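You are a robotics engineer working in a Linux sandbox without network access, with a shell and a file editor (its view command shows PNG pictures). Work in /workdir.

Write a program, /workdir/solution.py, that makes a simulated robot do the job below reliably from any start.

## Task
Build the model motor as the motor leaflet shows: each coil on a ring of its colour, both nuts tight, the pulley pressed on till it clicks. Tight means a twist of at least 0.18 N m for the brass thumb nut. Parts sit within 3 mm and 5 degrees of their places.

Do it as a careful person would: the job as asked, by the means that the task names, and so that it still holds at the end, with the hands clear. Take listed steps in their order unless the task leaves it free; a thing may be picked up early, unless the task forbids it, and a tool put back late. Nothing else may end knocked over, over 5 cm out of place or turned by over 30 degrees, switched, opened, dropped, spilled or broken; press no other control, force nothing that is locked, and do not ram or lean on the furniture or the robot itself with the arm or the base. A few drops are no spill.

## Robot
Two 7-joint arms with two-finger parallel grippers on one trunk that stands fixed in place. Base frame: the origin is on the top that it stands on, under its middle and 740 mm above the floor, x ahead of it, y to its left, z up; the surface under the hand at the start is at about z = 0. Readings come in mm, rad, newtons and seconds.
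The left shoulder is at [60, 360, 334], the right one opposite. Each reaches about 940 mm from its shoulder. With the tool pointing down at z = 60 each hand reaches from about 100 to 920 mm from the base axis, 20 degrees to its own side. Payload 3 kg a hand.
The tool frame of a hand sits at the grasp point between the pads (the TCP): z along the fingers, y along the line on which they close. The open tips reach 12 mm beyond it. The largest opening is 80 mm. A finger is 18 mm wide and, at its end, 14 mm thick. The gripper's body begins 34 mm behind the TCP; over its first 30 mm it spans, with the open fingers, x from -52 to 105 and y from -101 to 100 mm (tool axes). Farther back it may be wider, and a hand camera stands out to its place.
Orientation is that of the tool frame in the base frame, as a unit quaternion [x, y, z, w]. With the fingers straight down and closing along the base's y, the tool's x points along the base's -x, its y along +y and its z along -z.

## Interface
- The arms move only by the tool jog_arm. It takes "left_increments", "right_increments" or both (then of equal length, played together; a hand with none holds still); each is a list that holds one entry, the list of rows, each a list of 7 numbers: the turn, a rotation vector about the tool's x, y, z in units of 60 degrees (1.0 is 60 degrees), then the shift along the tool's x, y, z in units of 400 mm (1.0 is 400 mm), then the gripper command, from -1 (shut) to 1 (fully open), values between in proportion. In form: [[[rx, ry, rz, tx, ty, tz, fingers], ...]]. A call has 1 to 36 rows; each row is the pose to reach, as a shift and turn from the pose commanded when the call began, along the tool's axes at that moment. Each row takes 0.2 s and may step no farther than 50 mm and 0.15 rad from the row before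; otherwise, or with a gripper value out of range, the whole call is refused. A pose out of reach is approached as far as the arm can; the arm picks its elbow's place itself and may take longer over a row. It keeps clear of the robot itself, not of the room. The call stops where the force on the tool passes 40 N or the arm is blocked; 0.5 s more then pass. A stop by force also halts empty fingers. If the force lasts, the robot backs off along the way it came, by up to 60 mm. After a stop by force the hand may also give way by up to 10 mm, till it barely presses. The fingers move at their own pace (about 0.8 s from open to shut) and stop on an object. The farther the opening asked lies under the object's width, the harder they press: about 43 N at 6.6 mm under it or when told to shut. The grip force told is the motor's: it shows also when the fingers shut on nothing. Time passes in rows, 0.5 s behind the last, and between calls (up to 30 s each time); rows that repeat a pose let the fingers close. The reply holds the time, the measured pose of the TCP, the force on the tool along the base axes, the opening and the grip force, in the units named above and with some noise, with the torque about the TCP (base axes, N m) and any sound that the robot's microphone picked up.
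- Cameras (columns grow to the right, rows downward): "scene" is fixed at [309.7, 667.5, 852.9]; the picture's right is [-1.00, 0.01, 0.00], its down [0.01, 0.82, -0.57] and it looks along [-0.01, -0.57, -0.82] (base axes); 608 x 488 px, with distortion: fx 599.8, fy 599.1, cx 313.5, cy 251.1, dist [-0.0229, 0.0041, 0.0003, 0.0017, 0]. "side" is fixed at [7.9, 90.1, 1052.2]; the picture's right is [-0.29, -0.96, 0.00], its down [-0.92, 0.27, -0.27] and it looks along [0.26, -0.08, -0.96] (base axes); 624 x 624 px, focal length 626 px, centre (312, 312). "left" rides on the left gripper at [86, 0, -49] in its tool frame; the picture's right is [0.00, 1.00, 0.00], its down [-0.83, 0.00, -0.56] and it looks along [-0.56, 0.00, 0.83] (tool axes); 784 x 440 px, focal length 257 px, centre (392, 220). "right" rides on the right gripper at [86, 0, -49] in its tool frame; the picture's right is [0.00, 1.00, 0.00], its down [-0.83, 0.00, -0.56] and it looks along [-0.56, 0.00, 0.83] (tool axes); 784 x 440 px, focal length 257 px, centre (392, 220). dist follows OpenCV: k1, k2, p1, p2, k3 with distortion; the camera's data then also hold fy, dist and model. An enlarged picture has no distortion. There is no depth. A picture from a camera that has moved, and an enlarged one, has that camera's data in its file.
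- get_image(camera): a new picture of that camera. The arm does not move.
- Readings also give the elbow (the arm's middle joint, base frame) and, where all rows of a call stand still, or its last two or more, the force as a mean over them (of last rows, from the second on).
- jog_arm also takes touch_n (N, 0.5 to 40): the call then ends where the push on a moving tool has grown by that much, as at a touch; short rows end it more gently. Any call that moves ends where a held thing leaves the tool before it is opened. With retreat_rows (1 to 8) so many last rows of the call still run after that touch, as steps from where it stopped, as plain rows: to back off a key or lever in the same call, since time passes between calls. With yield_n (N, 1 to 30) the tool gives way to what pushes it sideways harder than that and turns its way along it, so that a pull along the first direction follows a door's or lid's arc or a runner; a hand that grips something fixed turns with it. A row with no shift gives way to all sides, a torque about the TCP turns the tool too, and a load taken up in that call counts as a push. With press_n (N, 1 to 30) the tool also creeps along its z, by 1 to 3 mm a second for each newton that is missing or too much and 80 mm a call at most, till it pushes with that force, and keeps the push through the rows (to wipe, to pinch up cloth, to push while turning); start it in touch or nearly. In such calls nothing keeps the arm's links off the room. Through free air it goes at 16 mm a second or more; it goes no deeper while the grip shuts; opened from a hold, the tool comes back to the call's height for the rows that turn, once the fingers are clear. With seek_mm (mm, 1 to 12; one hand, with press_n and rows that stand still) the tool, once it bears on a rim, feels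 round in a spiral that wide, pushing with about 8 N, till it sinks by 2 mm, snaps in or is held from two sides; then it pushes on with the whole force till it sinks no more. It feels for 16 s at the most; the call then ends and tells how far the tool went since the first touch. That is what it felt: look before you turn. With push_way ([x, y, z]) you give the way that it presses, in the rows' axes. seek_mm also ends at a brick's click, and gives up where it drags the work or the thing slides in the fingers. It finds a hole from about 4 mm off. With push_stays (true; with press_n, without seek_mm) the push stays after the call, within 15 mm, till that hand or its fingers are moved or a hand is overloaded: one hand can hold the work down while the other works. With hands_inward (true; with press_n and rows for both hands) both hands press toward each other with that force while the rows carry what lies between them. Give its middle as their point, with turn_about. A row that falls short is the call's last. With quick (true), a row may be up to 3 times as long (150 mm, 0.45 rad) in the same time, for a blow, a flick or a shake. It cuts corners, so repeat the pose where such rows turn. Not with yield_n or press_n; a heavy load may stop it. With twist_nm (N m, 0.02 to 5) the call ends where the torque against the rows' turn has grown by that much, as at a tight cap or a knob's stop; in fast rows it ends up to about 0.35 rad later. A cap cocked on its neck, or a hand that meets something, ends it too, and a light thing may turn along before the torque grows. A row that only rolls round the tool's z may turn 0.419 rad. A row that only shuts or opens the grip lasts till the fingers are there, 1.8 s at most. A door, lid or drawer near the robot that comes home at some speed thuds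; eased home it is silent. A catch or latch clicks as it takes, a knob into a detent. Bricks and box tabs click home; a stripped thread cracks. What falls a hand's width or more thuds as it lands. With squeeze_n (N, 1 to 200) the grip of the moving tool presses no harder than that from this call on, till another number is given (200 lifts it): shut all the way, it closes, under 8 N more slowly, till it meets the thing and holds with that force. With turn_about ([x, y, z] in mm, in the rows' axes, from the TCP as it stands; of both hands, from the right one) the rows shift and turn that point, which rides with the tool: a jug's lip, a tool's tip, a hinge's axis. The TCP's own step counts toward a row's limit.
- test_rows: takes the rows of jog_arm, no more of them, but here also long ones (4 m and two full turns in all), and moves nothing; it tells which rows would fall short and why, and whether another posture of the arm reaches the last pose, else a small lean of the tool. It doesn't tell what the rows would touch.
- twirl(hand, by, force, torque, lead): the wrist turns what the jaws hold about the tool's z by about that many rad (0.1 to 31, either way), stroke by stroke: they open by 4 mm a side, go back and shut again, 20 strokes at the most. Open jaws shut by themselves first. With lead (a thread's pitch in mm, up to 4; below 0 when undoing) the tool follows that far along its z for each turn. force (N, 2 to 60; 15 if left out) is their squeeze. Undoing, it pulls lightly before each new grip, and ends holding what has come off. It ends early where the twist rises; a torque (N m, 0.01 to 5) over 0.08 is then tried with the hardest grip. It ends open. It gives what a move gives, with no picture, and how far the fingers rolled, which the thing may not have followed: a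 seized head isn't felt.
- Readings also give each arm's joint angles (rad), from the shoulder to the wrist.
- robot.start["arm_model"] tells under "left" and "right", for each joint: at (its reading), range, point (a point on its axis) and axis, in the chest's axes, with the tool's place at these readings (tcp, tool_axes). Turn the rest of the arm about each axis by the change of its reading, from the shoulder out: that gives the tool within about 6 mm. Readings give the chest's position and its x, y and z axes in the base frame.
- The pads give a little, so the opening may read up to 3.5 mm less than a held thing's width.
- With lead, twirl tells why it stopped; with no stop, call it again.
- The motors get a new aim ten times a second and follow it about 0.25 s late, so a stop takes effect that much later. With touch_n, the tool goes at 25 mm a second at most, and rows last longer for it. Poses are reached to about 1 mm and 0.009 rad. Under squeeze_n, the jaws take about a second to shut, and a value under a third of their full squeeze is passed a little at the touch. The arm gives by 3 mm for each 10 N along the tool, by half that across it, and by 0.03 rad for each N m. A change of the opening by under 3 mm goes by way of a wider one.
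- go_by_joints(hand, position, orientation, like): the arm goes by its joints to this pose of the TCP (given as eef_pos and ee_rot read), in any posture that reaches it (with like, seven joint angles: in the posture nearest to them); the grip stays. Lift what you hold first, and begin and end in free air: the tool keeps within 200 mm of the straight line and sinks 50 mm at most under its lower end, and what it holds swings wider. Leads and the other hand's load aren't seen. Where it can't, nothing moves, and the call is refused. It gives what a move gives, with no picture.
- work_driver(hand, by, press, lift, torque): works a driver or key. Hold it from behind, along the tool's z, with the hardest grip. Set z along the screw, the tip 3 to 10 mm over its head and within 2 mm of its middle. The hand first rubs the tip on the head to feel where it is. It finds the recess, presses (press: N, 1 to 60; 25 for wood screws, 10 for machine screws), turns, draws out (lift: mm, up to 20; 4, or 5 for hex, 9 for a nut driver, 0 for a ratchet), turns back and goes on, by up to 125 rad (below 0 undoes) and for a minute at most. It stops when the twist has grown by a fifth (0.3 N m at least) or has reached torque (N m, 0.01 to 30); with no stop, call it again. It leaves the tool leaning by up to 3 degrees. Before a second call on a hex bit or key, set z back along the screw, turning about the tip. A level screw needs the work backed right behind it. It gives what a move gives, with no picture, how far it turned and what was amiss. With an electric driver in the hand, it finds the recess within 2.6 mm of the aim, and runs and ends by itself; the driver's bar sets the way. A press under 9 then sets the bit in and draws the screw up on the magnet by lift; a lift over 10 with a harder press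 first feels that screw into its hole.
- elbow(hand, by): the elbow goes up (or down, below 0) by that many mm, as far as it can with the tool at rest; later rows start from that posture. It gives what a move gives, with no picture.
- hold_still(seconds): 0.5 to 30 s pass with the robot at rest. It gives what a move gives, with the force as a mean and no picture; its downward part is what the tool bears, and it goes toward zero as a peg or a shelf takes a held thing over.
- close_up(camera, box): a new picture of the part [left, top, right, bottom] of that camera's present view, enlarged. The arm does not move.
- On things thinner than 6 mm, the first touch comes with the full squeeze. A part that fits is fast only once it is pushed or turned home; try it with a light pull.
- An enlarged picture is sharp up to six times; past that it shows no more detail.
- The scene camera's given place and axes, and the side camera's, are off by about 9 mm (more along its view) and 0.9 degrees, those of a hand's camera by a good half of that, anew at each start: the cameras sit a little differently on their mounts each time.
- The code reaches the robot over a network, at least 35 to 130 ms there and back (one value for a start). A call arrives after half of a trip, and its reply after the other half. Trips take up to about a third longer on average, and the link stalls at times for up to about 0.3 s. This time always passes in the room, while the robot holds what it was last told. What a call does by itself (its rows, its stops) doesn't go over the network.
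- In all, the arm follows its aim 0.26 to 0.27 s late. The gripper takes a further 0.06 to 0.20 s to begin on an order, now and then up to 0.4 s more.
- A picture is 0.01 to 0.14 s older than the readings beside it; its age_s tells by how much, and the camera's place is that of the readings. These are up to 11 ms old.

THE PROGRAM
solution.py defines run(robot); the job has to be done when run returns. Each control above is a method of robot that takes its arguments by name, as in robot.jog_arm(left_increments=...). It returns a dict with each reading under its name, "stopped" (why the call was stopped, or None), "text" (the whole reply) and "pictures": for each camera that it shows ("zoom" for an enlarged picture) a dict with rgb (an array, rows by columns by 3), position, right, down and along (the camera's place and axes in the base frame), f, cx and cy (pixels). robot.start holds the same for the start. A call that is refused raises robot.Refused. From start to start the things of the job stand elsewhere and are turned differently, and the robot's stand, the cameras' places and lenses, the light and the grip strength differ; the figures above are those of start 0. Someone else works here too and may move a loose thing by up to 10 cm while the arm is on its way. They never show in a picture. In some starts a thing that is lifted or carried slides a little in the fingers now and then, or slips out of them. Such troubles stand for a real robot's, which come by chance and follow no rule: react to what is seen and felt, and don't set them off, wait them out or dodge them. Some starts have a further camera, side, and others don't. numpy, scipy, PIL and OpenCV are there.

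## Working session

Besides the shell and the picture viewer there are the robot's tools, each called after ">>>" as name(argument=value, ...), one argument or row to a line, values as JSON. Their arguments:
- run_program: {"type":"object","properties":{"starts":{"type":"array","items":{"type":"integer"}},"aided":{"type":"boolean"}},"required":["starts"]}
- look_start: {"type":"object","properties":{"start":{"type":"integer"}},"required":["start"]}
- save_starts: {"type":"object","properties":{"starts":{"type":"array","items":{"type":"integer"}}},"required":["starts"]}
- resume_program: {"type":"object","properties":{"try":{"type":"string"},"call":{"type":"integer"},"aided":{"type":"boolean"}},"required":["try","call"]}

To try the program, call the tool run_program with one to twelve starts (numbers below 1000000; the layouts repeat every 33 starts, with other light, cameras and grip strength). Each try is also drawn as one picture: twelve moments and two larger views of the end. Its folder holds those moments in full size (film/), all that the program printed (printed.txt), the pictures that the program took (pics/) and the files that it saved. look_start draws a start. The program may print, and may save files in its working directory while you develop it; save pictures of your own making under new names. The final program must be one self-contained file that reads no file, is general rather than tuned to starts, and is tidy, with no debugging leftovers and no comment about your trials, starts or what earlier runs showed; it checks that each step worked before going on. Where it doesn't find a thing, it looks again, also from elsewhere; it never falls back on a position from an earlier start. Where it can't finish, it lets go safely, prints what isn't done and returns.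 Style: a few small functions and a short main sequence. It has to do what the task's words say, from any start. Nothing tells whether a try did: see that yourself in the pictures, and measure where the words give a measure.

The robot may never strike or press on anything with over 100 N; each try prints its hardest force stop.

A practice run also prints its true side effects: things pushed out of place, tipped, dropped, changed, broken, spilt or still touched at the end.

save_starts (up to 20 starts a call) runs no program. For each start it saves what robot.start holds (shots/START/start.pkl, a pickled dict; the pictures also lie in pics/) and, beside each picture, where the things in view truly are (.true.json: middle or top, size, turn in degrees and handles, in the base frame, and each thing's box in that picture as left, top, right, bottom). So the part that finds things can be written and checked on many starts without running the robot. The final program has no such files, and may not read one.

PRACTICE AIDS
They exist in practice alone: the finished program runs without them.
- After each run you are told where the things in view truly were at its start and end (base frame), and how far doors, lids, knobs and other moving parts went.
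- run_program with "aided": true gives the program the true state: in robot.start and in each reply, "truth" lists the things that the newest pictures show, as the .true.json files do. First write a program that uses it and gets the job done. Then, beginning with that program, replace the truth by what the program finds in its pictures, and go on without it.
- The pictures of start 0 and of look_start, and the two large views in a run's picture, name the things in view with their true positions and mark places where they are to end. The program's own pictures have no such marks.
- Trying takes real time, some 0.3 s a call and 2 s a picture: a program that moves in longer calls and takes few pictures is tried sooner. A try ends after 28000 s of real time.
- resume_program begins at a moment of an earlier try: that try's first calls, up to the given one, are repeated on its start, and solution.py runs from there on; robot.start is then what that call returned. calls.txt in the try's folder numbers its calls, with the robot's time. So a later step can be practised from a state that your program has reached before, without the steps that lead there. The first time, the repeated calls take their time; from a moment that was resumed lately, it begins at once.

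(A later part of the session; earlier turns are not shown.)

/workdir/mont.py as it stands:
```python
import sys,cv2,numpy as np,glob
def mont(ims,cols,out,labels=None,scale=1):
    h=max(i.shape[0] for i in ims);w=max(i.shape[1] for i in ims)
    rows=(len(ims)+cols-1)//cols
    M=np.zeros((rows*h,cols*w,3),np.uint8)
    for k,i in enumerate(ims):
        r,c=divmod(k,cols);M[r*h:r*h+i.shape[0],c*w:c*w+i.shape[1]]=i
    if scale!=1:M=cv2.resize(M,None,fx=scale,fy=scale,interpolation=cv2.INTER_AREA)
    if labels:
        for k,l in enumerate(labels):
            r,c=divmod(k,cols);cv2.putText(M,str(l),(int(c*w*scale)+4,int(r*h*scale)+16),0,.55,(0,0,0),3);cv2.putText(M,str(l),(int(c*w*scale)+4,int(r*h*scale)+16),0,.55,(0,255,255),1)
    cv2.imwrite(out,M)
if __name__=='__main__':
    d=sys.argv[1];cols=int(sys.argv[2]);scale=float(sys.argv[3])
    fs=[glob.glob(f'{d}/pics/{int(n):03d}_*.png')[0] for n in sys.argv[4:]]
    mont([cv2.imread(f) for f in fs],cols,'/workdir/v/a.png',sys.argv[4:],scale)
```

>>> run_program(
  starts=[170,184,187,196,171,185],
)

```text
start 170: the program ran to its end; ended at 810 s after 740 calls; force stops 0; side effects: none; picture: runs/028_start170/film.png
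truly, at the start (base frame, mm): red coil middle [330.0, 235.0, 12.0], turned -82.0 degrees; yellow coil middle [91.0, 165.0, 12.0], turned -67.0 degrees; blue coil middle [67.0, 80.0, 12.0], turned -117.0 degrees; red coil middle [144.0, 150.0, 12.0], turned 102.0 degrees; yellow coil middle [134.0, -8.0, 12.0], turned 67.0 degrees; blue coil middle [206.0, 216.0, 12.0], turned -129.0 degrees; spacer tube middle [232.0, -301.0, 50.0], turned -99.0 degrees; spacer tube middle [369.0, -184.0, 50.0], turned -99.0 degrees; bronze bush middle [199.0, -354.0, 12.0], turned 173.0 degrees; magnet rotor middle [408.0, -332.0, 52.0], turned -141.0 degrees; bearing bridge middle [558.0, 321.0, 5.0], turned 39.0 degrees; bronze bush middle [157.0, -139.0, 9.0], turned -90.0 degrees; brass thumb nut middle [194.0, -92.0, 8.0], turned -8.0 degrees; brass thumb nut middle [230.0, 382.0, 8.0], turned 169.0 degrees; belt pulley middle [435.0, 133.0, 8.0], turned 149.0 degrees; motor leaflet middle [580.0, -17.0, 133.0], turned -91.0 degrees
truly, at the end (base frame, mm): red coil middle [293.0, 67.0, 32.0], turned 9.0 degrees; yellow coil middle [151.0, 109.0, 12.0], turned -58.0 degrees; blue coil middle [293.0, -9.0, 32.0], turned 151.0 degrees; red coil middle [337.0, -10.0, 32.0], turned 86.0 degrees; yellow coil middle [358.0, 28.0, 32.0], turned 80.0 degrees; blue coil middle [337.0, 66.0, 32.0], turned -57.0 degrees; spacer tube middle [314.0, -58.0, 50.0], turned -161.0 degrees; spacer tube middle [315.0, 114.0, 50.0], turned -115.0 degrees; bronze bush middle [199.0, -354.0, 12.0], turned 173.0 degrees; magnet rotor middle [315.0, 28.0, 66.0], turned -96.0 degrees; bearing bridge middle [315.0, 28.0, 85.0], turned -91.0 degrees; bronze bush middle [315.0, 28.0, 21.0],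 turned -46.0 degrees; brass thumb nut middle [194.0, -92.0, 8.0], turned -8.0 degrees; brass thumb nut middle [230.0, 382.0, 8.0], turned 169.0 degrees; belt pulley middle [435.0, 133.0, 8.0], turned 149.0 degrees; blue knurled nut middle [175.0, -754.0, 91.0], turned -90.0 degrees
truly, parts that move: dynamo trainer load dial turns from 0 (shut) to 100 (open) degrees: 0 at the start, 0 to 0 on the way, 0 at the end
yellow coil: it is no longer where it was
spacer: it is not on its seat
bush: no hand gets at it
bush: no hand gets at it
bush: no hand gets at it
bush: no hand gets at it
ENOUGH

start 184: the program ran to its end; ended at 1421 s after 1004 calls; force stops 0; side effects: none; picture: runs/028_start184/film.png
truly, at the start (base frame, mm): red coil middle [362.0, 401.0, 12.0], turned 123.0 degrees; yellow coil middle [82.0, 502.0, 12.0], turned 119.0 degrees; blue coil middle [435.0, 162.0, 12.0], turned -72.0 degrees; red coil middle [284.0, 450.0, 12.0], turned 168.0 degrees; yellow coil middle [218.0, 458.0, 12.0], turned -110.0 degrees; blue coil middle [388.0, 486.0, 12.0], turned -174.0 degrees; spacer tube middle [237.0, -49.0, 50.0], turned -91.0 degrees; spacer tube middle [358.0, 84.0, 50.0], turned -91.0 degrees; bronze bush middle [175.0, -91.0, 9.0], turned 35.0 degrees; magnet rotor middle [349.0, -198.0, 52.0], turned 69.0 degrees; bearing bridge middle [354.0, 576.0, 5.0], turned -165.0 degrees; bronze bush middle [149.0, 106.0, 9.0], turned -40.0 degrees; brass thumb nut middle [429.0, 334.0, 8.0], turned -133.0 degrees; brass thumb nut middle [180.0, 285.0, 8.0], turned 146.0 degrees; belt pulley middle [179.0, 370.0, 8.0], turned 78.0 degrees; motor leaflet middle [576.0, 227.0, 133.0], turned -90.0 degrees
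truly, at the end (base frame, mm): red coil middle [293.0, 268.0, 32.0], turned 137.0 degrees; yellow coil middle [271.0, 230.0, 32.0], turned 104.0 degrees; blue coil middle [337.0, 268.0, 32.0], turned -72.0 degrees; red coil middle [337.0, 192.0, 32.0], turned 169.0 degrees; yellow coil middle [358.0, 230.0, 32.0], turned -109.0 degrees; blue coil middle [405.0, 426.0, 12.0], turned -176.0 degrees; spacer tube middle [315.0, 144.0, 50.0], turned -134.0 degrees; spacer tube middle [315.0, 316.0, 50.0], turned 88.0 degrees; bronze bush middle [315.0, 229.0, 91.0], turned 163.0 degrees; magnet rotor middle [315.0, 230.0, 66.0], turned 100.0 degrees; bearing bridge middle [315.0, 229.0, 85.0], turned 90.0 degrees; bronze bush middle [315.0, 230.0, 21.0], turned -25.0 degrees; brass thumb nut middle [315.0, 316.0, 103.0], turned -134.0 degrees; brass thumb nut middle [180.0, 285.0, 8.0], turned 146.0 degrees; belt pulley middle [179.0, 370.0, 8.0], turned 78.0 degrees; motor base middle [315.0, 230.0, 50.0], turned -90.0 degrees
blue coil: it is no longer where it was
blue coil: it is no longer where it was
nut: no hand gets at it
nut: no hand gets at it
nut: no hand gets at it
nut: no hand gets at it
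ENOUGH

start 187: the program ran to its end; ended at 857 s after 735 calls; force stops 0; side effects: none; picture: runs/028_start187/film.png
truly, at the start (base frame, mm): red coil middle [140.0, -65.0, 12.0], turned -44.0 degrees; yellow coil middle [135.0, -517.0, 12.0], turned -63.0 degrees; blue coil middle [305.0, -198.0, 12.0], turned -33.0 degrees; red coil middle [351.0, -53.0, 12.0], turned 127.0 degrees; yellow coil middle [279.0, -122.0, 12.0], turned -137.0 degrees; blue coil middle [18.0, -228.0, 12.0], turned 145.0 degrees; spacer tube middle [224.0, -761.0, 50.0], turned -93.0 degrees; spacer tube middle [349.0, -632.0, 50.0], turned -93.0 degrees; bronze bush middle [369.0, -432.0, 9.0], turned 58.0 degrees; magnet rotor middle [40.0, -625.0, 52.0], turned 102.0 degrees; bearing bridge middle [389.0, -232.0, 5.0], turned -90.0 degrees; bronze bush middle [417.0, -486.0, 12.0], turned -115.0 degrees; brass thumb nut middle [71.0, -194.0, 8.0], turned 89.0 degrees; brass thumb nut middle [383.0, -470.0, 8.0], turned 75.0 degrees; belt pulley middle [231.0, -258.0, 8.0], turned -84.0 degrees; dynamo trainer load dial middle [803.0, -180.0, 103.0], turned to 0.0 degrees (shut 0.0, open 100.0)
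truly, at the end (base frame, mm): red coil middle [140.0, -65.0, 12.0], turned -44.0 degrees; yellow coil middle [135.0, -517.0, 12.0], turned -63.0 degrees; blue coil middle [305.0, -198.0, 12.0], turned -33.0 degrees; red coil middle [351.0, -53.0, 12.0], turned 127.0 degrees; yellow coil middle [279.0, -122.0, 12.0], turned -137.0 degrees; blue coil middle [18.0, -228.0, 12.0], turned 145.0 degrees; spacer tube middle [224.0, -761.0, 50.0], turned -93.0 degrees; spacer tube middle [349.0, -632.0, 50.0], turned -93.0 degrees; bronze bush middle [444.0, -348.0, 9.0], turned 74.0 degrees; magnet rotor middle [40.0, -625.0, 52.0], turned 102.0 degrees; bearing bridge middle [389.0, -232.0, 5.0], turned -90.0 degrees; bronze bush middle [507.0, -69.0, 9.0], turned 18.0 degrees; brass thumb nut middle [71.0, -194.0, 8.0], turned 89.0 degrees; brass thumb nut middle [383.0, -470.0, 8.0], turned 75.0 degrees; belt pulley middle [231.0, -258.0, 8.0], turned -84.0 degrees; plug-in link middle [320.0, 31.0, 30.0], turned 90.0 degrees
truly, parts that move: dynamo trainer load dial turns from 0 (shut) to 100 (open) degrees: 0 at the start, 0 to 0 on the way, 0 at the end
bush: it does not go on
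bush: it slipped out of the fingers
bush: it does not go on
bush: it slipped out of the fingers
bush: it slipped out of the fingers
bush: the arm met something on its way
ENOUGH

start 196: the program ran to its end; ended at 1002 s after 812 calls; force stops 0; side effects: none; picture: runs/028_start196/film.png
truly, at the start (base frame, mm): red coil middle [450.0, 216.0, 12.0], turned -36.0 degrees; yellow coil middle [120.0, 52.0, 12.0], turned -10.0 degrees; blue coil middle [191.0, -61.0, 12.0], turned 135.0 degrees; red coil middle [262.0, 255.0, 12.0], turned -179.0 degrees; yellow coil middle [318.0, 266.0, 12.0], turned 113.0 degrees; blue coil middle [325.0, 196.0, 12.0], turned 1.0 degrees; spacer tube middle [255.0, -276.0, 50.0], turned -92.0 degrees; spacer tube middle [377.0, -144.0, 50.0], turned -92.0 degrees; bronze bush middle [250.0, -327.0, 9.0], turned 46.0 degrees; magnet rotor middle [429.0, -278.0, 52.0], turned -14.0 degrees; bearing bridge middle [441.0, 71.0, 5.0], turned -80.0 degrees; bronze bush middle [186.0, -325.0, 9.0], turned 76.0 degrees; brass thumb nut middle [258.0, 301.0, 8.0], turned -166.0 degrees; brass thumb nut middle [244.0, 366.0, 8.0], turned -144.0 degrees; belt pulley middle [418.0, 341.0, 8.0], turned -34.0 degrees; motor leaflet middle [590.0, 23.0, 133.0], turned -90.0 degrees
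truly, at the end (base frame, mm): red coil middle [293.0, 68.0, 32.0], turned -45.0 degrees; yellow coil middle [270.0, 30.0, 32.0], turned -24.0 degrees; blue coil middle [293.0, -8.0, 32.0], turned -90.0 degrees; red coil middle [337.0, -9.0, 32.0], turned -165.0 degrees; yellow coil middle [359.0, 30.0, 32.0], turned 26.0 degrees; blue coil middle [337.0, 68.0, 32.0], turned -60.0 degrees; spacer tube middle [315.0, -56.0, 50.0], turned -138.0 degrees; spacer tube middle [315.0, 116.0, 50.0], turned -127.0 degrees; bronze bush middle [315.0, 30.0, 21.0], turned -54.0 degrees; magnet rotor middle [314.0, 30.0, 66.0], turned 61.0 degrees; bearing bridge middle [315.0, 31.0, 85.0], turned -90.0 degrees; bronze bush middle [315.0, 31.0, 91.0], turned 136.0 degrees; brass thumb nut middle [315.0, 116.0, 103.0], turned -167.0 degrees; brass thumb nut middle [315.0, -56.0, 103.0], turned 14.0 degrees; belt pulley middle [314.0, 30.0, 114.0], turned -64.0 degrees; blue knurled nut middle [175.0, -754.0, 91.0], turned -90.0 degrees
red coil: it is no longer where it was
bridge: no hand gets at it
bush: it is not on its seat
The motor is built.

start 171: the program ran to its end; ended at 832 s after 687 calls; force stops 0; side effects: none; picture: runs/028_start171/film.png
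truly, at the start (base frame, mm): red coil middle [156.0, 248.0, 12.0], turned 73.0 degrees; yellow coil middle [142.0, 103.0, 12.0], turned -164.0 degrees; blue coil middle [211.0, 370.0, 12.0], turned -65.0 degrees; red coil middle [216.0, 198.0, 12.0], turned -132.0 degrees; yellow coil middle [304.0, 204.0, 12.0], turned -179.0 degrees; blue coil middle [343.0, 391.0, 12.0], turned 57.0 degrees; spacer tube middle [265.0, -256.0, 50.0], turned -112.0 degrees; spacer tube middle [425.0, -175.0, 50.0], turned -112.0 degrees; bronze bush middle [196.0, -268.0, 9.0], turned 64.0 degrees; magnet rotor middle [382.0, -349.0, 52.0], turned -100.0 degrees; bearing bridge middle [441.0, 204.0, 5.0], turned -87.0 degrees; bronze bush middle [267.0, -144.0, 9.0], turned 151.0 degrees; brass thumb nut middle [454.0, 25.0, 8.0], turned 14.0 degrees; brass thumb nut middle [444.0, -40.0, 8.0], turned -141.0 degrees; belt pulley middle [353.0, 322.0, 8.0], turned -18.0 degrees; motor leaflet middle [592.0, 85.0, 133.0], turned -90.0 degrees
truly, at the end (base frame, mm): red coil middle [337.0, -9.0, 32.0], turned 163.0 degrees; yellow coil middle [359.0, 30.0, 32.0], turned 30.0 degrees; blue coil middle [293.0, -9.0, 32.0], turned 99.0 degrees; red coil middle [294.0, 68.0, 32.0], turned -177.0 degrees; yellow coil middle [271.0, 30.0, 32.0], turned 166.0 degrees; blue coil middle [337.0, 67.0, 32.0], turned 101.0 degrees; spacer tube middle [315.0, -56.0, 50.0], turned -65.0 degrees; spacer tube middle [315.0, 115.0, 50.0], turned -154.0 degrees; bronze bush middle [315.0, 29.0, 21.0], turned -24.0 degrees; magnet rotor middle [315.0, 29.0, 66.0], turned -104.0 degrees; bearing bridge middle [316.0, 30.0, 85.0], turned -90.0 degrees; bronze bush middle [315.0, 29.0, 91.0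], turned 105.0 degrees; brass thumb nut middle [315.0, 115.0, 103.0], turned 103.0 degrees; brass thumb nut middle [314.0, -57.0, 103.0], turned -17.0 degrees; belt pulley middle [315.0, 29.0, 114.0], turned -18.0 degrees; blue knurled nut middle [175.0, -754.0, 91.0], turned -90.0 degrees
truly, parts that move: press lever turns from 0 (shut) to 90 (open) degrees: -0 at the start, -0 to -0 on the way, -0 at the end
bridge: no hand gets at it
bush: it is not on its seat
The motor is built.

start 185: the program ran to its end; ended at 871 s after 659 calls; force stops 0; side effects: none; picture: runs/028_start185/film.png
truly, at the start (base frame, mm): red coil middle [429.0, -7.0, 12.0], turned -94.0 degrees; yellow coil middle [438.0, 48.0, 12.0], turned 10.0 degrees; blue coil middle [162.0, 48.0, 12.0], turned 20.0 degrees; red coil middle [399.0, 235.0, 12.0], turned 5.0 degrees; yellow coil middle [221.0, 249.0, 12.0], turned 37.0 degrees; blue coil middle [203.0, 409.0, 12.0], turned 62.0 degrees; spacer tube middle [296.0, -271.0, 50.0], turned -88.0 degrees; spacer tube middle [409.0, -131.0, 50.0], turned -88.0 degrees; bronze bush middle [240.0, -125.0, 12.0], turned -83.0 degrees; magnet rotor middle [437.0, -346.0, 44.0], turned 21.0 degrees; bearing bridge middle [504.0, 407.0, 5.0], turned -113.0 degrees; bronze bush middle [295.0, -326.0, 9.0], turned 175.0 degrees; brass thumb nut middle [327.0, 187.0, 8.0], turned 23.0 degrees; brass thumb nut middle [241.0, 194.0, 8.0], turned 98.0 degrees; belt pulley middle [440.0, 117.0, 8.0], turned 163.0 degrees; motor leaflet middle [593.0, 35.0, 133.0], turned -93.0 degrees
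truly, at the end (base frame, mm): red coil middle [337.0, -9.0, 32.0], turned -5.0 degrees; yellow coil middle [358.0, 29.0, 32.0], turned -95.0 degrees; blue coil middle [337.0, 67.0, 32.0], turned -40.0 degrees; red coil middle [293.0, 67.0, 32.0], turned 95.0 degrees; yellow coil middle [271.0, 30.0, 32.0], turned -8.0 degrees; blue coil middle [293.0, -9.0, 32.0], turned -163.0 degrees; spacer tube middle [315.0, 115.0, 50.0], turned 7.0 degrees; spacer tube middle [315.0, -56.0, 50.0], turned 7.0 degrees; bronze bush middle [315.0, 30.0, 91.0], turned -108.0 degrees; magnet rotor middle [314.0, 30.0, 66.0], turned -79.0 degrees; bearing bridge middle [315.0, 30.0, 85.0], turned 90.0 degrees; bronze bush middle [315.0, 30.0, 21.0], turned -96.0 degrees; brass thumb nut middle [314.0, -57.0, 103.0], turned 102.0 degrees; brass thumb nut middle [315.0, 115.0, 103.0], turned 178.0 degrees; belt pulley middle [314.0, 30.0, 114.0], turned 175.0 degrees; blue knurled nut middle [175.0, -754.0, 91.0], turned -90.0 degrees
bush: it slipped out of the fingers
The motor is built.
```

```bash
cd /workdir; grep -v '^  #' runs/028_start170/log.txt | cut -c1-200
```

```text
begin wall 22:24:46
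survey 15 [] [array([-0.6,  7.9, -4.7]), array([ 3.8, -4.9, -1.3])]
===== bush 136 wall 22:29:19
   plan left  tilt 0 cost 17 open 34.0 [ 156.6 -140.     9. ]
   close look bush [-0.5 -0.2  0. ] 0 0.79
   in hand [ 0.7 -1.   0.1] [-0.3 -0.1 -0. ] 0.69 0.68 at [-0.4 -1.  21.2]
   motor [314.5  28.4  -0.1] [ 0.6 -0.4  0. ] -0.05 0.74
   depth [-0.5  0.4 -0. ]
   sits [-0.1 -0.2 -0.6] 0.8 0.8
===== red coil 160 wall 22:30:21
   plan right  tilt 0 cost 13 open 40.0 [328.4 234.2  12. ]
   close look red coil [ 0.9  0.5 -0. ] 0 0.9
   in hand [-0.6  0.2  0.5] [ 0.  -0.6  0. ] 0.76 0.76 at [-0.1  0.2 24.5]
   motor [315.1  29.4  -0.1] [ 0.6  1.  -0. ] 0.02 0.84
   depth [-0.2  0.1 -0.6]
   sits [-0.3  0.1 -0.8] 1.0 0.74
===== red coil 190 wall 22:31:24
   plan right  tilt 0 cost 10 open 40.0 [143.2 148.9  12. ]
   close look red coil [ 1.3  0.8 -0. ] 0 0.88
   in hand [-0.9  0.4  0.4] [ 0.3 -0.6  0. ] 0.76 0.76 at [-1.3  0.4 24.6]
   motor [314.8  29.4  -0.1] [-0.2  0.1  0. ] -0.04 0.73
   depth [ 0.7  0.2 23.6]
   SEEK depth [-0.6 -1.8 -0.2]
   sits [ 0.  -0.1 -0.7] 0.5 0.75
===== yellow coil 214 wall 22:32:34
   plan right  tilt 15 cost 15 open 40.0 [134.3  -8.8  12. ]
   close look yellow coil [-0.2  0.2 -0. ] 0 0.91
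   in hand [-0.6 -0.5  0.4] [ 0.  -0.2  0. ] 0.77 0.77 at [-6.7 -0.5 25.7]
   motor [314.5  28.   -0.2] [-0.  -0.1 -0.1] -0.32 0.8
   depth [-0.  -0.1 -0.9]
   sits [ 0.2  0.7 -1.7] 0.5 0.7
===== yellow coil 235 wall 22:33:22
   plan right  tilt 0 cost 15 open 40.0 [ 90.5 163.5  12. ]
   close look yellow coil [10.6 10.9  2.9] 90 0.02
TROUBLE it is no longer where it was
   sits [-0.9  0.7  1.7] 1.7 0.65
===== blue coil 307 wall 22:35:13
   plan right  tilt -15 cost 18 open 40.0 [204.9 215.   12. ]
   close look blue coil [ 1.   0.4 -0. ] 0 0.89
   in hand [-1.9  0.1  1.1] [-0.1 -1.2  0. ] 0.71 0.62 at [ 3.8  0.1 25.8]
   motor [314.7  28.2  -0.1] [ 0.7  0.6 -0. ] -0.34 0.64
   depth [-0.3  0.1 -1.2]
   sits [-0.1  0.1 -0.3] 0.9 0.81
===== blue coil 331 wall 22:36:05
   plan right  tilt -15 cost 22 open 40.0 [65.3 78.7 12. ]
   close look blue coil [ 1.5  1.1 -0. ] 0 0.9
   in hand [0.  0.2 0.6] [ 0.2 -1.4 -0. ] 0.72 0.56 at [ 5.6  0.2 27. ]
   motor [314.7  28.1  -0.2] [ 0.1 -0.  -0.1] -0.39 0.69
   depth [-0.   0.5 -0.5]
   sits [ 0.5  0.3 -0.3] 1.0 0.78
===== rotor 353 wall 22:36:48
   plan right  tilt 0 cost 8 open 18.0 [ 408.  -332.6   50.7]
   close look rotor [-0.4  0.4  0.3] 0 0.76
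   in hand [-0.8  0.2 -0.2] [-0.1 -0.4 -0. ] 0.64 0.64 at [-0.9  0.3 84.7]
   motor [314.5  27.8  -0.2] [-0.1 -0.4  0. ] -0.16 0.72
   depth [ 0.7  0.2 -0.3]
   sits [-0.1 -0.2 -0.7] 0.3 0.76
===== spacer 378 wall 22:37:33
   plan right  tilt 0 cost 13 open 26.0 [ 369.1 -185.1   50. ]
   close look spacer [ 0.4 -0.3 -0. ] 0 0.66
   in hand [-0.3  0.2 -0. ] [ 0.1 -0.7  0. ] 0.64 0.45 at [-0.8  0.2 51.7]
   motor [314.9  27.5  -0.2] [ 0.4 -0.1 -0. ] -0.38 0.79
   depth [-0.3  0.3  0.2]
   sits [-0.2  0.4  0.8] 0.7 0.58
===== spacer 399 wall 22:38:26
   plan left  tilt -30 cost 20 open 26.0 [ 232.3 -302.1   50. ]
   close look spacer [-2.5  0.2 -0. ] 0 0.61
   in hand [-13.7   0.1   7.8] [-0.  -1.3  0. ] 0.26 0.56 at [10.   0.1 53.6]
   motor [313.3  28.5  -0.3] [-1.5  1.  -0. ] -0.6 0.68
   in hand [ 1.2 -0.3 -0.9] [ 0.2  1.6 -0.1] 0.52 0.51 at [11.2 -0.2 52.7]
   motor [313.1  28.9  -0.3] [-0.1  0.3 -0. ] -0.55 0.66
   depth [0.1 0.3 0.5]
   sits [ 0.4  0.7 54.5] 2.3 0.24
TROUBLE it is not on its seat
   sits [-0.1 -0.6  0. ] 0.5 0.12
   plan left  tilt 0 cost 20 open 26.0 [324.3 -69.   50. ]
   close look spacer [-0.1 -0.4 -0. ] 0 0.65
   in hand [-0.4 -0.1  0.5] [-0.6  0.4  0. ] 0.45 0.51 at [-0.4 -0.1 52.3]
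   motor [314.2  26.6  -0.2] [-0.  -0.8 -0. ] -0.52 0.79
   depth [ 0.5 -0.7 -0.3]
   sits [-0.7 -0.7  0.1] 0.3 0.61
===== bridge 519 wall 22:42:02
   plan left  tilt 0 cost 9 open 42.0 [556.2 319.4   5. ]
   close look bridge [ 0.9  0.2 -0. ] 0 0.82
   in hand [-2.2 -0.4  0.4] [0.  0.3 0.1] 0.76 0.76 at [-2.2 -0.4 13.7]
   motor [313.9  26.4  -0.2] [-0.2 -0.3  0. ] -0.31 0.88
   depth [ 0.2  0.6 -0.6]
   sits [-0.2  0.1  0.5] 0.3 0.78
===== bush 545 wall 22:42:52
TROUBLE no hand gets at it
   sits [-0.3  0.1  6.3] 1.1 0.25
TROUBLE no hand gets at it
   sits [-0.2  0.1  2.3] 1.3 0.2
TROUBLE no hand gets at it
   sits [0.5 0.2 4. ] 2.1 0.24
TROUBLE no hand gets at it
cpu 214.297514631 wall 22:49:08
```

```bash
cd /workdir && grep -v '^  #' runs/028_start187/log.txt | cut -c1-220
```

```text
begin wall 22:24:58
   poor route left [150.  750.1 380. ] [ 306.5 -404.7  141.6] 30.0 [np.float64(-19.93584648688336), np.float64(-19.93584648688336), np.float64(-19.93584648688336), np.float64(-19.93584648688336), np.float64(-12.871715204
survey 15 [('bush', np.float64(0.55))] [array([-0. , -4.9,  3.1]), array([ 0.6, -2.1,  4.1])]
===== bush 137 wall 22:29:27
   plan right  tilt 15 cost 42 open 34.0 [ 369.2 -432.2    9. ]
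   close look bush [-0.3  0.6  0. ] 0 0.74
   poor route right [ 368.9 -432.9  113.8] [ 264.8 -420.5   65.8] 11.721316517137097 [np.float64(3.615488533675542), np.float64(-6.445740737494766), np.float64(-3.100258302749623), np.float64(5.643711559181568), np.float
   poor route right [ 368.9 -432.9  113.8] [ 265.7 -420.5   65.8] 14.719486808571924 [np.float64(-19.980760162443286), np.float64(-19.980760162443286), np.float64(-19.943218804069847), np.float64(-19.929981321900527), np
   poor route right [ 368.9 -432.9  113.8] [ 265.7 -419.    65.8] 14.719486811467327 [np.float64(0.217458206770349), np.float64(0.217458206770349), np.float64(0.948704676310097), np.float64(0.9902709695145404), np.float6
   poor route right [ 368.9 -432.9  113.8] [ 265.9 -419.1   65.8] 12.840898439692237 [np.float64(-6.098565740222018), np.float64(-6.098565740222018), np.float64(-3.1428199297506074), np.float64(-1.8972635956322854), np.f
   poor route right [ 412.  -453.3  149.8] [ 265.3 -420.6   65.8] 14.350906162989176 [np.float64(0.09996154196223728), np.float64(-6.281790410904371), np.float64(0.09996154196223728), np.float64(0.09996154196223728), np.
   close look bush [0.3 0.1 0. ] 0 0.75
   plan right  tilt 0 cost 26 open 34.0 [499.8 -83.7   9. ]
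   close look bush [-0.5  0.1  0. ] 0 0.58
   poor route right [498.6 -84.8 112.2] [ 265.3 -419.8   63.7] 12.401194390913815 [np.float64(1.2661601561348679), np.float64(-8.815844082238863), np.float64(3.216553051022359), np.float64(3.032413312983909), np.float64(
   poor route right [498.6 -84.8 112.2] [ 265.3 -419.7   63.7] 13.84007745372902 [np.float64(-7.849186490719106), np.float64(-3.40325629622982), np.float64(-0.5260013575623503), np.float64(-7.422028521458699), np.float64
   poor route right [498.6 -84.8 112.2] [ 265.2 -419.7   63.7] 11.977237484303142 [np.float64(-9.911786913781306), np.float64(-3.1951706640302397), np.float64(-11.194126611309528), np.float64(-11.194126611309528), np.flo
   poor route right [498.6 -84.8 112.2] [ 265.2 -419.8   63.7] 13.108182320414715 [np.float64(-15.1575047720427), np.float64(-4.447177910159738), np.float64(-13.64209488653627), np.float64(-13.64209488653627), np.float64
   poor route right [498.6 -84.8 112.2] [ 265.2 -419.8   63.7] 13.840077454267004 [np.float64(-13.194325529218368), np.float64(-1.795930201611263), np.float64(-12.27321492279966), np.float64(-12.27321492279966), np.float
   close look bush [-0.1  0.2  0. ] 0 0.57
   plan right  tilt 0 cost 26 open 34.0 [499.6 -84.    9. ]
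   close look bush [ 0.6 -0.2  0. ] 0 0.57
   poor route right [498.9 -86.5 112.3] [ 265.4 -419.9   63.8] 12.476284148742273 [np.float64(1.2496075503319524), np.float64(-8.909624221705798), np.float64(3.2330109727289624), np.float64(2.974437382843268), np.float64
   poor route right [498.9 -86.5 112.3] [ 265.4 -419.6   63.8] 13.925080713036001 [np.float64(-7.7922892280364735), np.float64(-3.3922534608675328), np.float64(-0.39561319816670704), np.float64(-7.35025957737443), np.flo
   poor route right [498.9 -86.5 112.3] [ 265.2 -419.6   63.8] 12.071028666803153 [np.float64(-9.841368130198404), np.float64(-3.1839148603739105), np.float64(-11.118224556493175), np.float64(-11.118224556493175), np.flo
   poor route right [498.9 -86.5 112.3] [ 265.2 -419.9   63.8] 13.110565303800698 [np.float64(-15.103349265008198), np.float64(-4.341649771854172), np.float64(-13.481862023941787), np.float64(-13.481862023941787), np.flo
   poor route right [498.9 -86.5 112.3] [ 265.1 -419.8   63.8] 13.925080713572445 [np.float64(-13.073914017065064), np.float64(-1.5687815658092426), np.float64(-12.142049138311833), np.float64(-12.142049138311833), np.fl
   close look bush [-0.2  0.2  0. ] 0 0.56
   plan right  tilt 0 cost 26 open 34.0 [499.2 -83.2   9. ]
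   close look bush [-0.2 -0.4  0. ] 0 0.56
   poor route right [499.2 -83.8 110.6] [ 265.2 -419.7   63.3] 12.225338644120063 [np.float64(1.3009895536190346), np.float64(-9.701157512007185), np.float64(3.2385289306058667), np.float64(3.100846351745423), np.float64
   poor route right [499.2 -83.8 110.6] [ 265.2 -419.8   63.3] 13.682874688579192 [np.float64(-8.23038108747695), np.float64(-3.4516418833953324), np.float64(-0.6519026555189029), np.float64(-7.7495360562643185), np.floa
   poor route right [499.2 -83.8 110.6] [ 265.3 -419.8   63.3] 11.588382731389773 [np.float64(-10.090675757512777), np.float64(-3.242664291999226), np.float64(-11.465416437489175), np.float64(-11.465416437489175), np.flo
   poor route right [499.2 -83.8 110.6] [ 265.3 -419.7   63.3] 12.941199582011508 [np.float64(-15.766243111257197), np.float64(-5.643131257112131), np.float64(-13.86255509618752), np.float64(-13.86255509618752), np.float
   poor route right [499.2 -83.8 110.6] [ 265.3 -419.7   63.3] 13.682874689087596 [np.float64(-13.692072766169076), np.float64(-2.133661342603027), np.float64(-12.711517841293372), np.float64(-12.711517841293372), np.flo
   close look bush [0.3 0.6 0. ] 0 0.56
TROUBLE it does not go on
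   sits [-0.2  0.2  1.8] 1.7 0.2
   plan left  tilt -15 cost 27 open 34.0 [500.4 -83.5   9. ]
   close look bush [1.7 1.5 0. ] 0 0.7
   close look bush [-0.8 -1.4  0. ] 0 0.68
   plan left  tilt -15 cost 24 open 34.0 [498.7 -84.4   9. ]
   close look bush [-0.  -0.2  0. ] 0 0.67
TROUBLE it slipped out of the fingers
   sits [-0.1 -0.1  1.4] 0.4 0.19
   plan left  tilt -15 cost 27 open 34.0 [ 481.7 -146.4    9. ]
   close look bush [1.8 1.5 0. ] 0 0.59
   close look bush [0.8 2.5 0. ] 0 0.73
   plan left  tilt -15 cost 24 open 34.0 [500.4 -81.2   9. ]
   close look bush [ 0.5 -0.6  0. ] 0 0.67
   close look bush [-1.  -1.2  0. ] 0 0.68
   plan left  tilt -15 cost 24 open 34.0 [498.  -84.9   9. ]
   close look bush [ 0.7 -0.   0. ] 0 0.71
   close look bush [ 1.8 -0.8  0. ] 0 0.76
   plan left  tilt -15 cost 24 open 33.0 [501.6 -85.4   9. ]
   close look bush [-0.2  0.1  0. ] 0 0.77
   close look bush [-1.4 -0.8  0. ] 0 0.67
TROUBLE it does not go on
   sits [-0.1  0.2  2.3] 0.5 0.19
   plan left  tilt -15 cost 27 open 34.0 [500.1 -83.8   9. ]
   close look bush [1.8 1.6 0. ] 0 0.69
TROUBLE it slipped out of the fingers
   sits [-0.3  0.2  1.8] 1.8 0.2
   poor route left [149.4 750.5 379.7] [ 443.7 -348.1  113.7] 30.0 [np.float64(-19.8719086148377), np.float64(-19.8719086148377), np.float64(-19.91622412483957), np.float64(-19.91622412483957), np.float64(-19.27243840212
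   plan left  tilt -15 cost 30 open 33.0 [ 444.4 -348.1    9. ]
   close look bush [0.8 3.  0. ] 180 0.68
   poor route left [ 443.7 -348.2  112.6] [150. 750. 380.] 30.0 [np.float64(-20.262201860873574), np.float64(-20.262201860873574), np.float64(-19.968482106033033), np.float64(-19.968482106033033), np.float64(-15.71507839
   plan right  tilt 0 cost 398 open 34.0 [ 418.1 -485.8   11.7]
   close look bush [-1.1  0.3  0. ] 90 0.74
TROUBLE it slipped out of the fingers
TROUBLE the arm met something on its way
cpu 227.329758107 wall 22:49:18
```

```bash
cd /workdir && cat dv.py | head -90; grep -v '^  #' runs/028_start184/log.txt | cut -c1-200 | grep -v "close look\|motor\|depth"
```

```text
"""offline access to the sources"""
import glob,pickle,json,sys,time
import numpy as np
np.set_printoptions(suppress=True,precision=2,linewidth=200)
for _f in sorted(glob.glob('/workdir/src/[a-z]_*.py')):
    exec(compile(open(_f).read(),_f,'exec'),globals())
def log(*a): print(*a)
def dump(*a,**k): pass
class Fake:
    def __init__(s,i): s.start=pickle.load(open(f'/workdir/shots/{i}/start.pkl','rb'))
def fake_hands(i=0):
    r=Fake(i);return [Hand(r,s) for s in('left','right')]
import cv2,os
from mont import mont
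class H0:
    def __init__(s,mount=None): s.mount=np.zeros(6) if mount is None else np.array(mount,float);s.width=80.;s.white=np.ones(3)
_CAM=np.array([[0,1,0],[-0.8290,0,-0.5592],[-0.5592,0,0.8290]]).T
def pic(f):
    j=json.load(open(f[:-4]+'.json'));j['rgb']=cv2.imread(f)[:,:,::-1].copy();return j
def view(f,hand=None,width=80.,n=None):
    if n is not None: f=glob.glob(f'/workdir/runs/{f}/pics/{n:03d}_*.png')[0]
    j=pic(f);h=hand or H0();A=Rotation.from_matrix(np.transpose([j[k] for k in('right','down','along')])).as_matrix()
    h.rot=A@_CAM.T;h.pos=np.array(j['position'])-h.rot@[86,0,-49];h.width=width
    v=View(j,h);v.name=f;return v
def draw(v,things,scale=1,screens=(),im=None,col=(0,255,0),label=True):
    if im is None: im=cv2.resize(v.rgb[:,:,::-1],None,fx=scale,fy=scale,interpolation=cv2.INTER_CUBIC)
    for t in things:
        p,n,l=outline(t,v,screens)
        for uv in (v.project(p)+.5)*scale-.5: cv2.circle(im,tuple(np.round(uv*8).astype(int).tolist()),6,col,-1,cv2.LINE_AA,3)
        if label and len(p): cv2.putText(im,f'{t.kind.name} {t.score:.2f}',tuple((v.project(p).max(0)*scale).astype(int).tolist()),0,.4,(0,255,255),1)
    return im
def crop(v,t,half,out=240,screens=(),dots=True):
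    c=v.project(t.middle);r=half/v.pixel(t.middle);k=out/(2*r)
    M=np.array([[k,0,out/2-k*c[0]],[0,k,out/2-k*c[1]]]);im=cv2.warpAffine(v.rgb[:,:,::-1].copy(),M,(out,out),flags=cv2.INTER_CUBIC)
    if dots:
        for uv in v.project(outline(t,v,screens)[0]): cv2.circle(im,tuple(np.round((M@[*uv,1])*8).astype(int).tolist()),7,(0,255,0),-1,cv2.LINE_AA,3)
    return im
KINDS={'bronze bush':BUSH,'brass thumb nut':NUT,'belt pulley':PULLEY,'spacer tube':SPACER,'magnet rotor':ROTOR,'bearing bridge':BRIDGE,**{k.name:k for k in COILS.values()}}
def true_things(i):
    from truth import things
    out=[]
    for t in things(i%33):
        k=KINDS.get(t['name'])
        if k:
            x=Thing(k,np.array([*t['centre'][:2],t['foot_top_z'][0]],float),turn('z',t['yaw']+90));x.t=t;out.append(x)
    return out
def load_survey(run,L=None,R=None):
    L=L or H0();R=R or H0();wide=[];tiles=[];h=None
    for f in sorted(glob.glob(f'/workdir/runs/{run}/pics/*.png')):
        b=os.path.basename(f)
        if b.startswith('000'):continue
        if 'zoom' not in b: h=L if 'left' in b else R;wide.append(view(f,h))
        else: tiles.append(view(f,h))
        if len(tiles)==18:break
    for h in(L,R):h.white=white_of([v for v in wide if v.hand is h])
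    return wide,tiles
def plan_view(points,k=1.0):
    im=np.zeros((int(1050*k),int(2000*k),3),np.uint8);p=points[np.argsort(points[:,2])]
    ij=((p[:,:2]-CORNER)*k).astype(int);ok=((ij>=0)&(ij<im.shape[:2])).all(1);ij=ij[ok];z=p[ok,2]
    c=cv2.applyColorMap((np.sqrt(np.clip((z+10)/300,0,1))*255).astype(np.uint8)[:,None],cv2.COLORMAP_TURBO)[:,0]
    for dx in(0,1):
        for dy in(0,1): im[np.minimum(ij[:,0]+dx,im.shape[0]-1),np.minimum(ij[:,1]+dy,im.shape[1]-1)]=c
    return im
STARTS=(34,38,40,53,55,54,62,42,36,39,52,64)

PLATES={34:(315,30),38:(315,30),40:(315,-70),53:(315,30),55:(265,-420),54:(315,-270),62:(265,-20),42:(315,-70),36:(315,130),39:(315,30),52:(315,230),64:(315,30)}
def calibrated(s):
    m=pickle.load(open('/workdir/v/mounts.pkl','rb'))[s];L,R=H0(m[0]),H0(m[1]);W,T=load_survey(f'019_start{s}',L,R)
    return L,R,W,T,Thing(PLATE,np.array([*PLATES[s],.3]))
KN={k.name:k for k in (*PARTS,PLATE,STAND)}
def dumps(run):
    files=[f for f in sorted(glob.glob(f'/workdir/runs/{run}/pics/*.png')) if not os.path.basename(f).startswith('000')]
    def th(x):
        if isinstance(x,list): return [th(y) for y in x]
        k=KN[x[0]]
        return Thing(replace(k,shape=Shape(*x[4])) if k is PLATE else k,x[1],x[2],x[3])
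    class D:
        def __init__(s,tag,vs,ts): s.tag=tag;s.vs=vs;s.__dict__.update({k:th(t) for k,t in ts.items()});s.k=vs[0]['call']
        @property
        def view(s):
            d=s.vs[0];h=H0(d['mount']);h.white=d['white'];v=view(files[d['call']],h,d['width']);v.tool=d['tool'];assert np.allclose(v.place,d['place']);return v
    return [D(*d) for d in pickle.load(open(f'/workdir/runs/{run}/dumps.pkl','rb'))]
def show(ds,cols=4,scale=.5,out='v/a.png',dots=True):
    ims=[]
    for d in ds:
        v=d.view;ims.append(draw(v,(d.found or [d.guess]) if dots else [],1,getattr(d,'screens',()),label=False))
    mont(ims,cols,'/workdir/'+out,[f"{d.tag} {d.k} {d.guess.kind.name} {d.found[0].score if d.found else 0:.2f}" for d in ds],scale)
def surveyed(run):
    """hands, wide views, large views and the plate of a dev run"""
    H={'left':H0(),'right':H0()}
begin wall 22:23:23
survey 15 [] [array([ 3.3, -4.9,  3.9]), array([1.8, 5.1, 1. ])]
===== bush 147 wall 22:28:44
   plan right  tilt 0 cost 20 open 34.0 [148.3 105.8   9. ]
   in hand [-0.1  0.2 -0.3] [-0.1  0.2  0. ] 0.68 0.68 at [-0.7  0.2 21.4]
   sits [-0.1  0.2 -0.5] 0.9 0.67
===== red coil 176 wall 22:30:14
   plan right  tilt -15 cost 21 open 40.0 [361.9 400.7  12. ]
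   in hand [-0.   0.2  0.4] [ 0.2 -0.9 -0. ] 0.74 0.74 at [ 6.1  0.2 26. ]
   sits [ 0.1  0.1 -0.9] 2.1 0.66
===== red coil 201 wall 22:31:08
   plan left  tilt 30 cost 23 open 40.0 [282.9 449.5  12. ]
   in hand [-0.7  0.6  0.1] [ 0.1 -0.   0. ] 0.76 0.55 at [-13.    0.6  25.3]
   sits [ 0.2  0.3 -2.2] 1.4 0.69
===== yellow coil 230 wall 22:32:02
   plan left  tilt 48 cost 22 open 40.0 [217.5 456.9  12. ]
   in hand [-1.2  0.4 -1.8] [ 0.1 -5.2  0.1] 0.58 0.56 at [-20.9   0.4  18.8]
   in hand [0.8 0.4 2.7] [0.  6.1 0. ] 0.79 0.8 at [-20.    0.7  21.5]
   in hand [-1.8 -0.1 -0.8] [ 0.  -3.3  0. ] 0.78 0.77 at [-21.8   0.7  20.7]
   sits [ 0.4  0.2 -2.9] 2.0 0.8
===== yellow coil 264 wall 22:33:07
   plan left  tilt -15 cost 62 open 40.0 [ 81.9 501.4  12. ]
   poor route left [ 81.1 503.1 116.5] [269.3 231.4  95.3] 6.582879485598831 [np.float64(-21.245000108323524), np.float64(-21.47245661657911), np.float64(-20.22814380555809), np.float64(-21.2450001083
   plan right  tilt 0 cost 15 open 40.0 [ 500.5 -108.    12. ]
   in hand [ 0.2  0.3 -0.2] [-0.1 -0.3  0. ] 0.77 0.64 at [ 0.4  0.3 24.3]
   sits [-0.1 -0.1  1. ] 1.1 0.69
===== blue coil 327 wall 22:35:39
   plan right  tilt 0 cost 17 open 40.0 [434.6 161.9  12. ]
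   in hand [-0.5 -0.  -0.2] [ 0.  -0.3  0. ] 0.73 0.73 at [-1.2 -0.  24.2]
   sits [ 0.   0.2 -1. ] 1.2 0.79
===== blue coil 348 wall 22:36:15
   plan left  tilt 15 cost 26 open 40.0 [387.7 485.7  12. ]
TROUBLE it is no longer where it was
   sits [-1.9 -0.7  4.7] 5.7 0.55
   plan right  tilt 0 cost 25 open 41.0 [291.4 191.7  37. ]
TROUBLE it is no longer where it was
   sits [-2.1 -0.2  2.6] 4.3 0.54
===== rotor 487 wall 22:40:08
   plan right  tilt 15 cost 11 open 18.0 [ 349.  -198.6   50.5]
   in hand [0.1 0.5 0.4] [0.1 0.4 0. ] 0.71 0.71 at [-21.4   0.4  83.1]
   sits [ 0.4 -0.2 -1.4] 0.3 0.7
===== spacer 511 wall 22:41:05
   plan right  tilt 0 cost 10 open 26.0 [357.7  84.1  50. ]
   in hand [ 0.2 -0.6 -0.4] [ 0.2 -0.2  0. ] 0.69 0.56 at [ 0.4 -0.6 52. ]
   sits [-0.3  0.5 -1.6] 0.2 0.61
===== spacer 539 wall 22:42:10
   plan right  tilt 0 cost 13 open 26.0 [237.8 -49.7  50. ]
   in hand [ 0.1  0.2 -0.5] [ 0.3 -0.1  0. ] 0.7 0.39 at [ 0.3  0.2 51.5]
   sits [-0.9  0.3 -0.4] 1.8 0.66
===== bridge 563 wall 22:43:03
   plan left  tilt 48 cost 39 open 42.0 [353.6 575.4   5. ]
   in hand [-0.4 -0.3 -0.3] [ 0.2 -0.  -0.2] 0.75 0.75 at [18.6 -0.3 46.2]
   sits [-0.4 -0.6  0.6] 0.8 0.8
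===== bush 591 wall 22:43:51
   plan left  tilt 30 cost 22 open 34.0 [175.6 -91.7   9. ]
   in hand [1.4 0.1 0.2] [-0.  -0.5 -0. ] 0.75 0.75 at [-9.1  0.1 23. ]
   sits [0.  0.1 1.4] 1.9 0.75
===== nut 613 wall 22:44:42
   plan right  tilt 0 cost 17 open 36.0 [428.3 333.9   7.5]
   in hand [ 0.  -0.4 -0.4] [-0.2 -0.1 -0. ] 0.64 0.65 at [-0.3 -0.4 16.2]
===== nut 649 wall 22:48:34
TROUBLE no hand gets at it
   sits [-0.1 -0.   0.4] 0.1 0.12
TROUBLE no hand gets at it
   sits [-0.   0.4 -2.9] 0.7 0.11
TROUBLE no hand gets at it
   sits [-0.2  0.3 -5.2] 1.0 0.13
   poor route left [179.8 284.4 108.9] [150. 750. 380.] 4.196998200331628 [np.float64(0.8630927536001991), np.float64(0.8630927536001991), np.float64(0.8630927536001991), np.float64(0.8630927536001991
TROUBLE no hand gets at it
cpu 617.302587334 wall 23:06:02
```

```bash
cd /workdir && for s in 196 171 185; do echo "== $s"; grep -v '^  #' runs/028_start$s/log.txt | cut -c1-160 | grep -A3 -B7 TROUBLE;  done
```

```text
== 196
   motor [314.4  28.2  -0.2] [ 0.8 -1.7  0. ] -0.12 0.72
   depth [ 0.4 -0.5 23.6]
   SEEK depth [-0.1  1.6 -0.4]
   sits [-0.3  0.  -0.6] 2.4 0.69
===== red coil 188 wall 22:31:22
   plan right  tilt 0 cost 15 open 40.0 [260.9 253.6  12. ]
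   close look red coil [7.1 7.5 2.9] 90 0.06
TROUBLE it is no longer where it was
   sits [0.9 0.  5.2] 3.1 0.64
   plan right  tilt 0 cost 20 open 40.0 [268.5 158.7  12. ]
   close look red coil [ 0.8  0.6 -0. ] 0 0.86
--
   in hand [ 0.8 -0.  -0.6] [ 0.2  0.2 -0.1] 0.61 0.61 at [19.1  1.3 44.3]
   motor [313.4  30.3  -0.4] [ 0.6 -0.2  0. ] -0.33 0.68
   depth [ 0.8 -1.5 51.6]
   SEEK depth [ 2.1 -3.1  0.7]
   sits [ 0.1 -0.4 -0.3] 0.5 0.58
===== bridge 479 wall 22:43:11
   nudge right [462.1 -49.9  14.5] [0.0, 0.0, -1.0] [-23.8 127.8   0. ]
TROUBLE no hand gets at it
   sits [ 0.4 -0.4  1.1] 0.3 0.02
   plan right  tilt 15 cost 21 open 42.0 [417.  188.6   5. ]
   close look bridge [ 0.6 -0.3 -0. ] 0 0.84
--
===== bush 578 wall 22:46:02
   plan right bold tilt 58 cost 38 open 30 [ 185.7 -326.     9. ]
   close look bush [-0.   0.8  0. ] 0 0.79
   in hand [ 1.3 -0.1 -0.3] [-0.  -0.6 -0.1] 0.7 0.69 at [-18.   -0.1  14.3]
   motor [314.6  29.3  -0.3] [0.  0.1 0. ] -0.03 0.84
   depth [0.3 0.4 1.3]
   sits [0.2 0.3 8. ] 0.7 0.82
TROUBLE it is not on its seat
   sits [-0.   0.4  1.7] 1.5 0.81
===== nut 682 wall 22:49:44
   plan right  tilt 0 cost 21 open 36.0 [256.1 299.4   7.5]
== 171
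   in hand [-0.4 -0.2 -0.1] [-0.  -0.5 -0. ] 0.63 0.46 at [-0.1 -0.2 52.1]
   motor [315.6  30.3   0. ] [ 0.1  1.4 -0. ] 0.01 0.74
   depth [-0.3  0.7 79.2]
   SEEK depth [-0.4 -0.5 -0.3]
   sits [ 0.7 -1.   0.8] 0.9 0.6
===== bridge 431 wall 22:40:01
   nudge left [447.1  83.1  14.5] [0.0, 0.0, -1.0] [ -6.8 129.8   0. ]
TROUBLE no hand gets at it
   sits [1.  0.8 0.9] 2.4 0.08
   plan right  tilt 0 cost 14 open 42.0 [434.8 328.3   5. ]
   close look bridge [ 0.2 -0.1  0. ] 0 0.76
--
   plan right bold tilt 48 cost 43 open 30 [ 266.9 -144.     9. ]
   close look bush [0.5 0.7 0. ] 0 0.79
   in hand [-0.2 -0.6 -1.7] [-0.2 -2.3 -0.2] 0.69 0.69 at [-16.4  -0.6  18. ]
   motor [315.6  30.2   0. ] [ 0.4  0.1 -0. ] 0.04 0.81
   depth [-0.1 -0.6  8.8]
   SEEK depth [-0.2  0.4  0.8]
   sits [ 0.1 -0.2  4. ] 1.2 0.83
TROUBLE it is not on its seat
   sits [-0.2 -0.1  1.3] 1.2 0.82
===== nut 610 wall 22:45:16
   plan right  tilt 0 cost 17 open 36.0 [454.2  25.2   7.5]
== 185
   sits [-0.5  0.3 -0.5] 0.4 0.82
===== bush 465 wall 22:44:36
   plan left  tilt 48 cost 244 open 34.0 [ 240.  -124.9   11.7]
   close look bush [-0.3 -0.3  0. ] 90 0.76
   close look bush [ 0.2 -0.3  0.1] 0 0.61
   plan left  tilt 0 cost 18 open 33.0 [470.  349.1   9.1]
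   close look bush [1.2 0.4 0. ] 0 0.73
TROUBLE it slipped out of the fingers
   sits [ 0.4 -0.5  1.1] 1.3 0.23
   plan right  tilt 0 cost 20 open 33.0 [471.1 323.5   9. ]
   close look bush [0.3 0.9 0. ] 0 0.7
```

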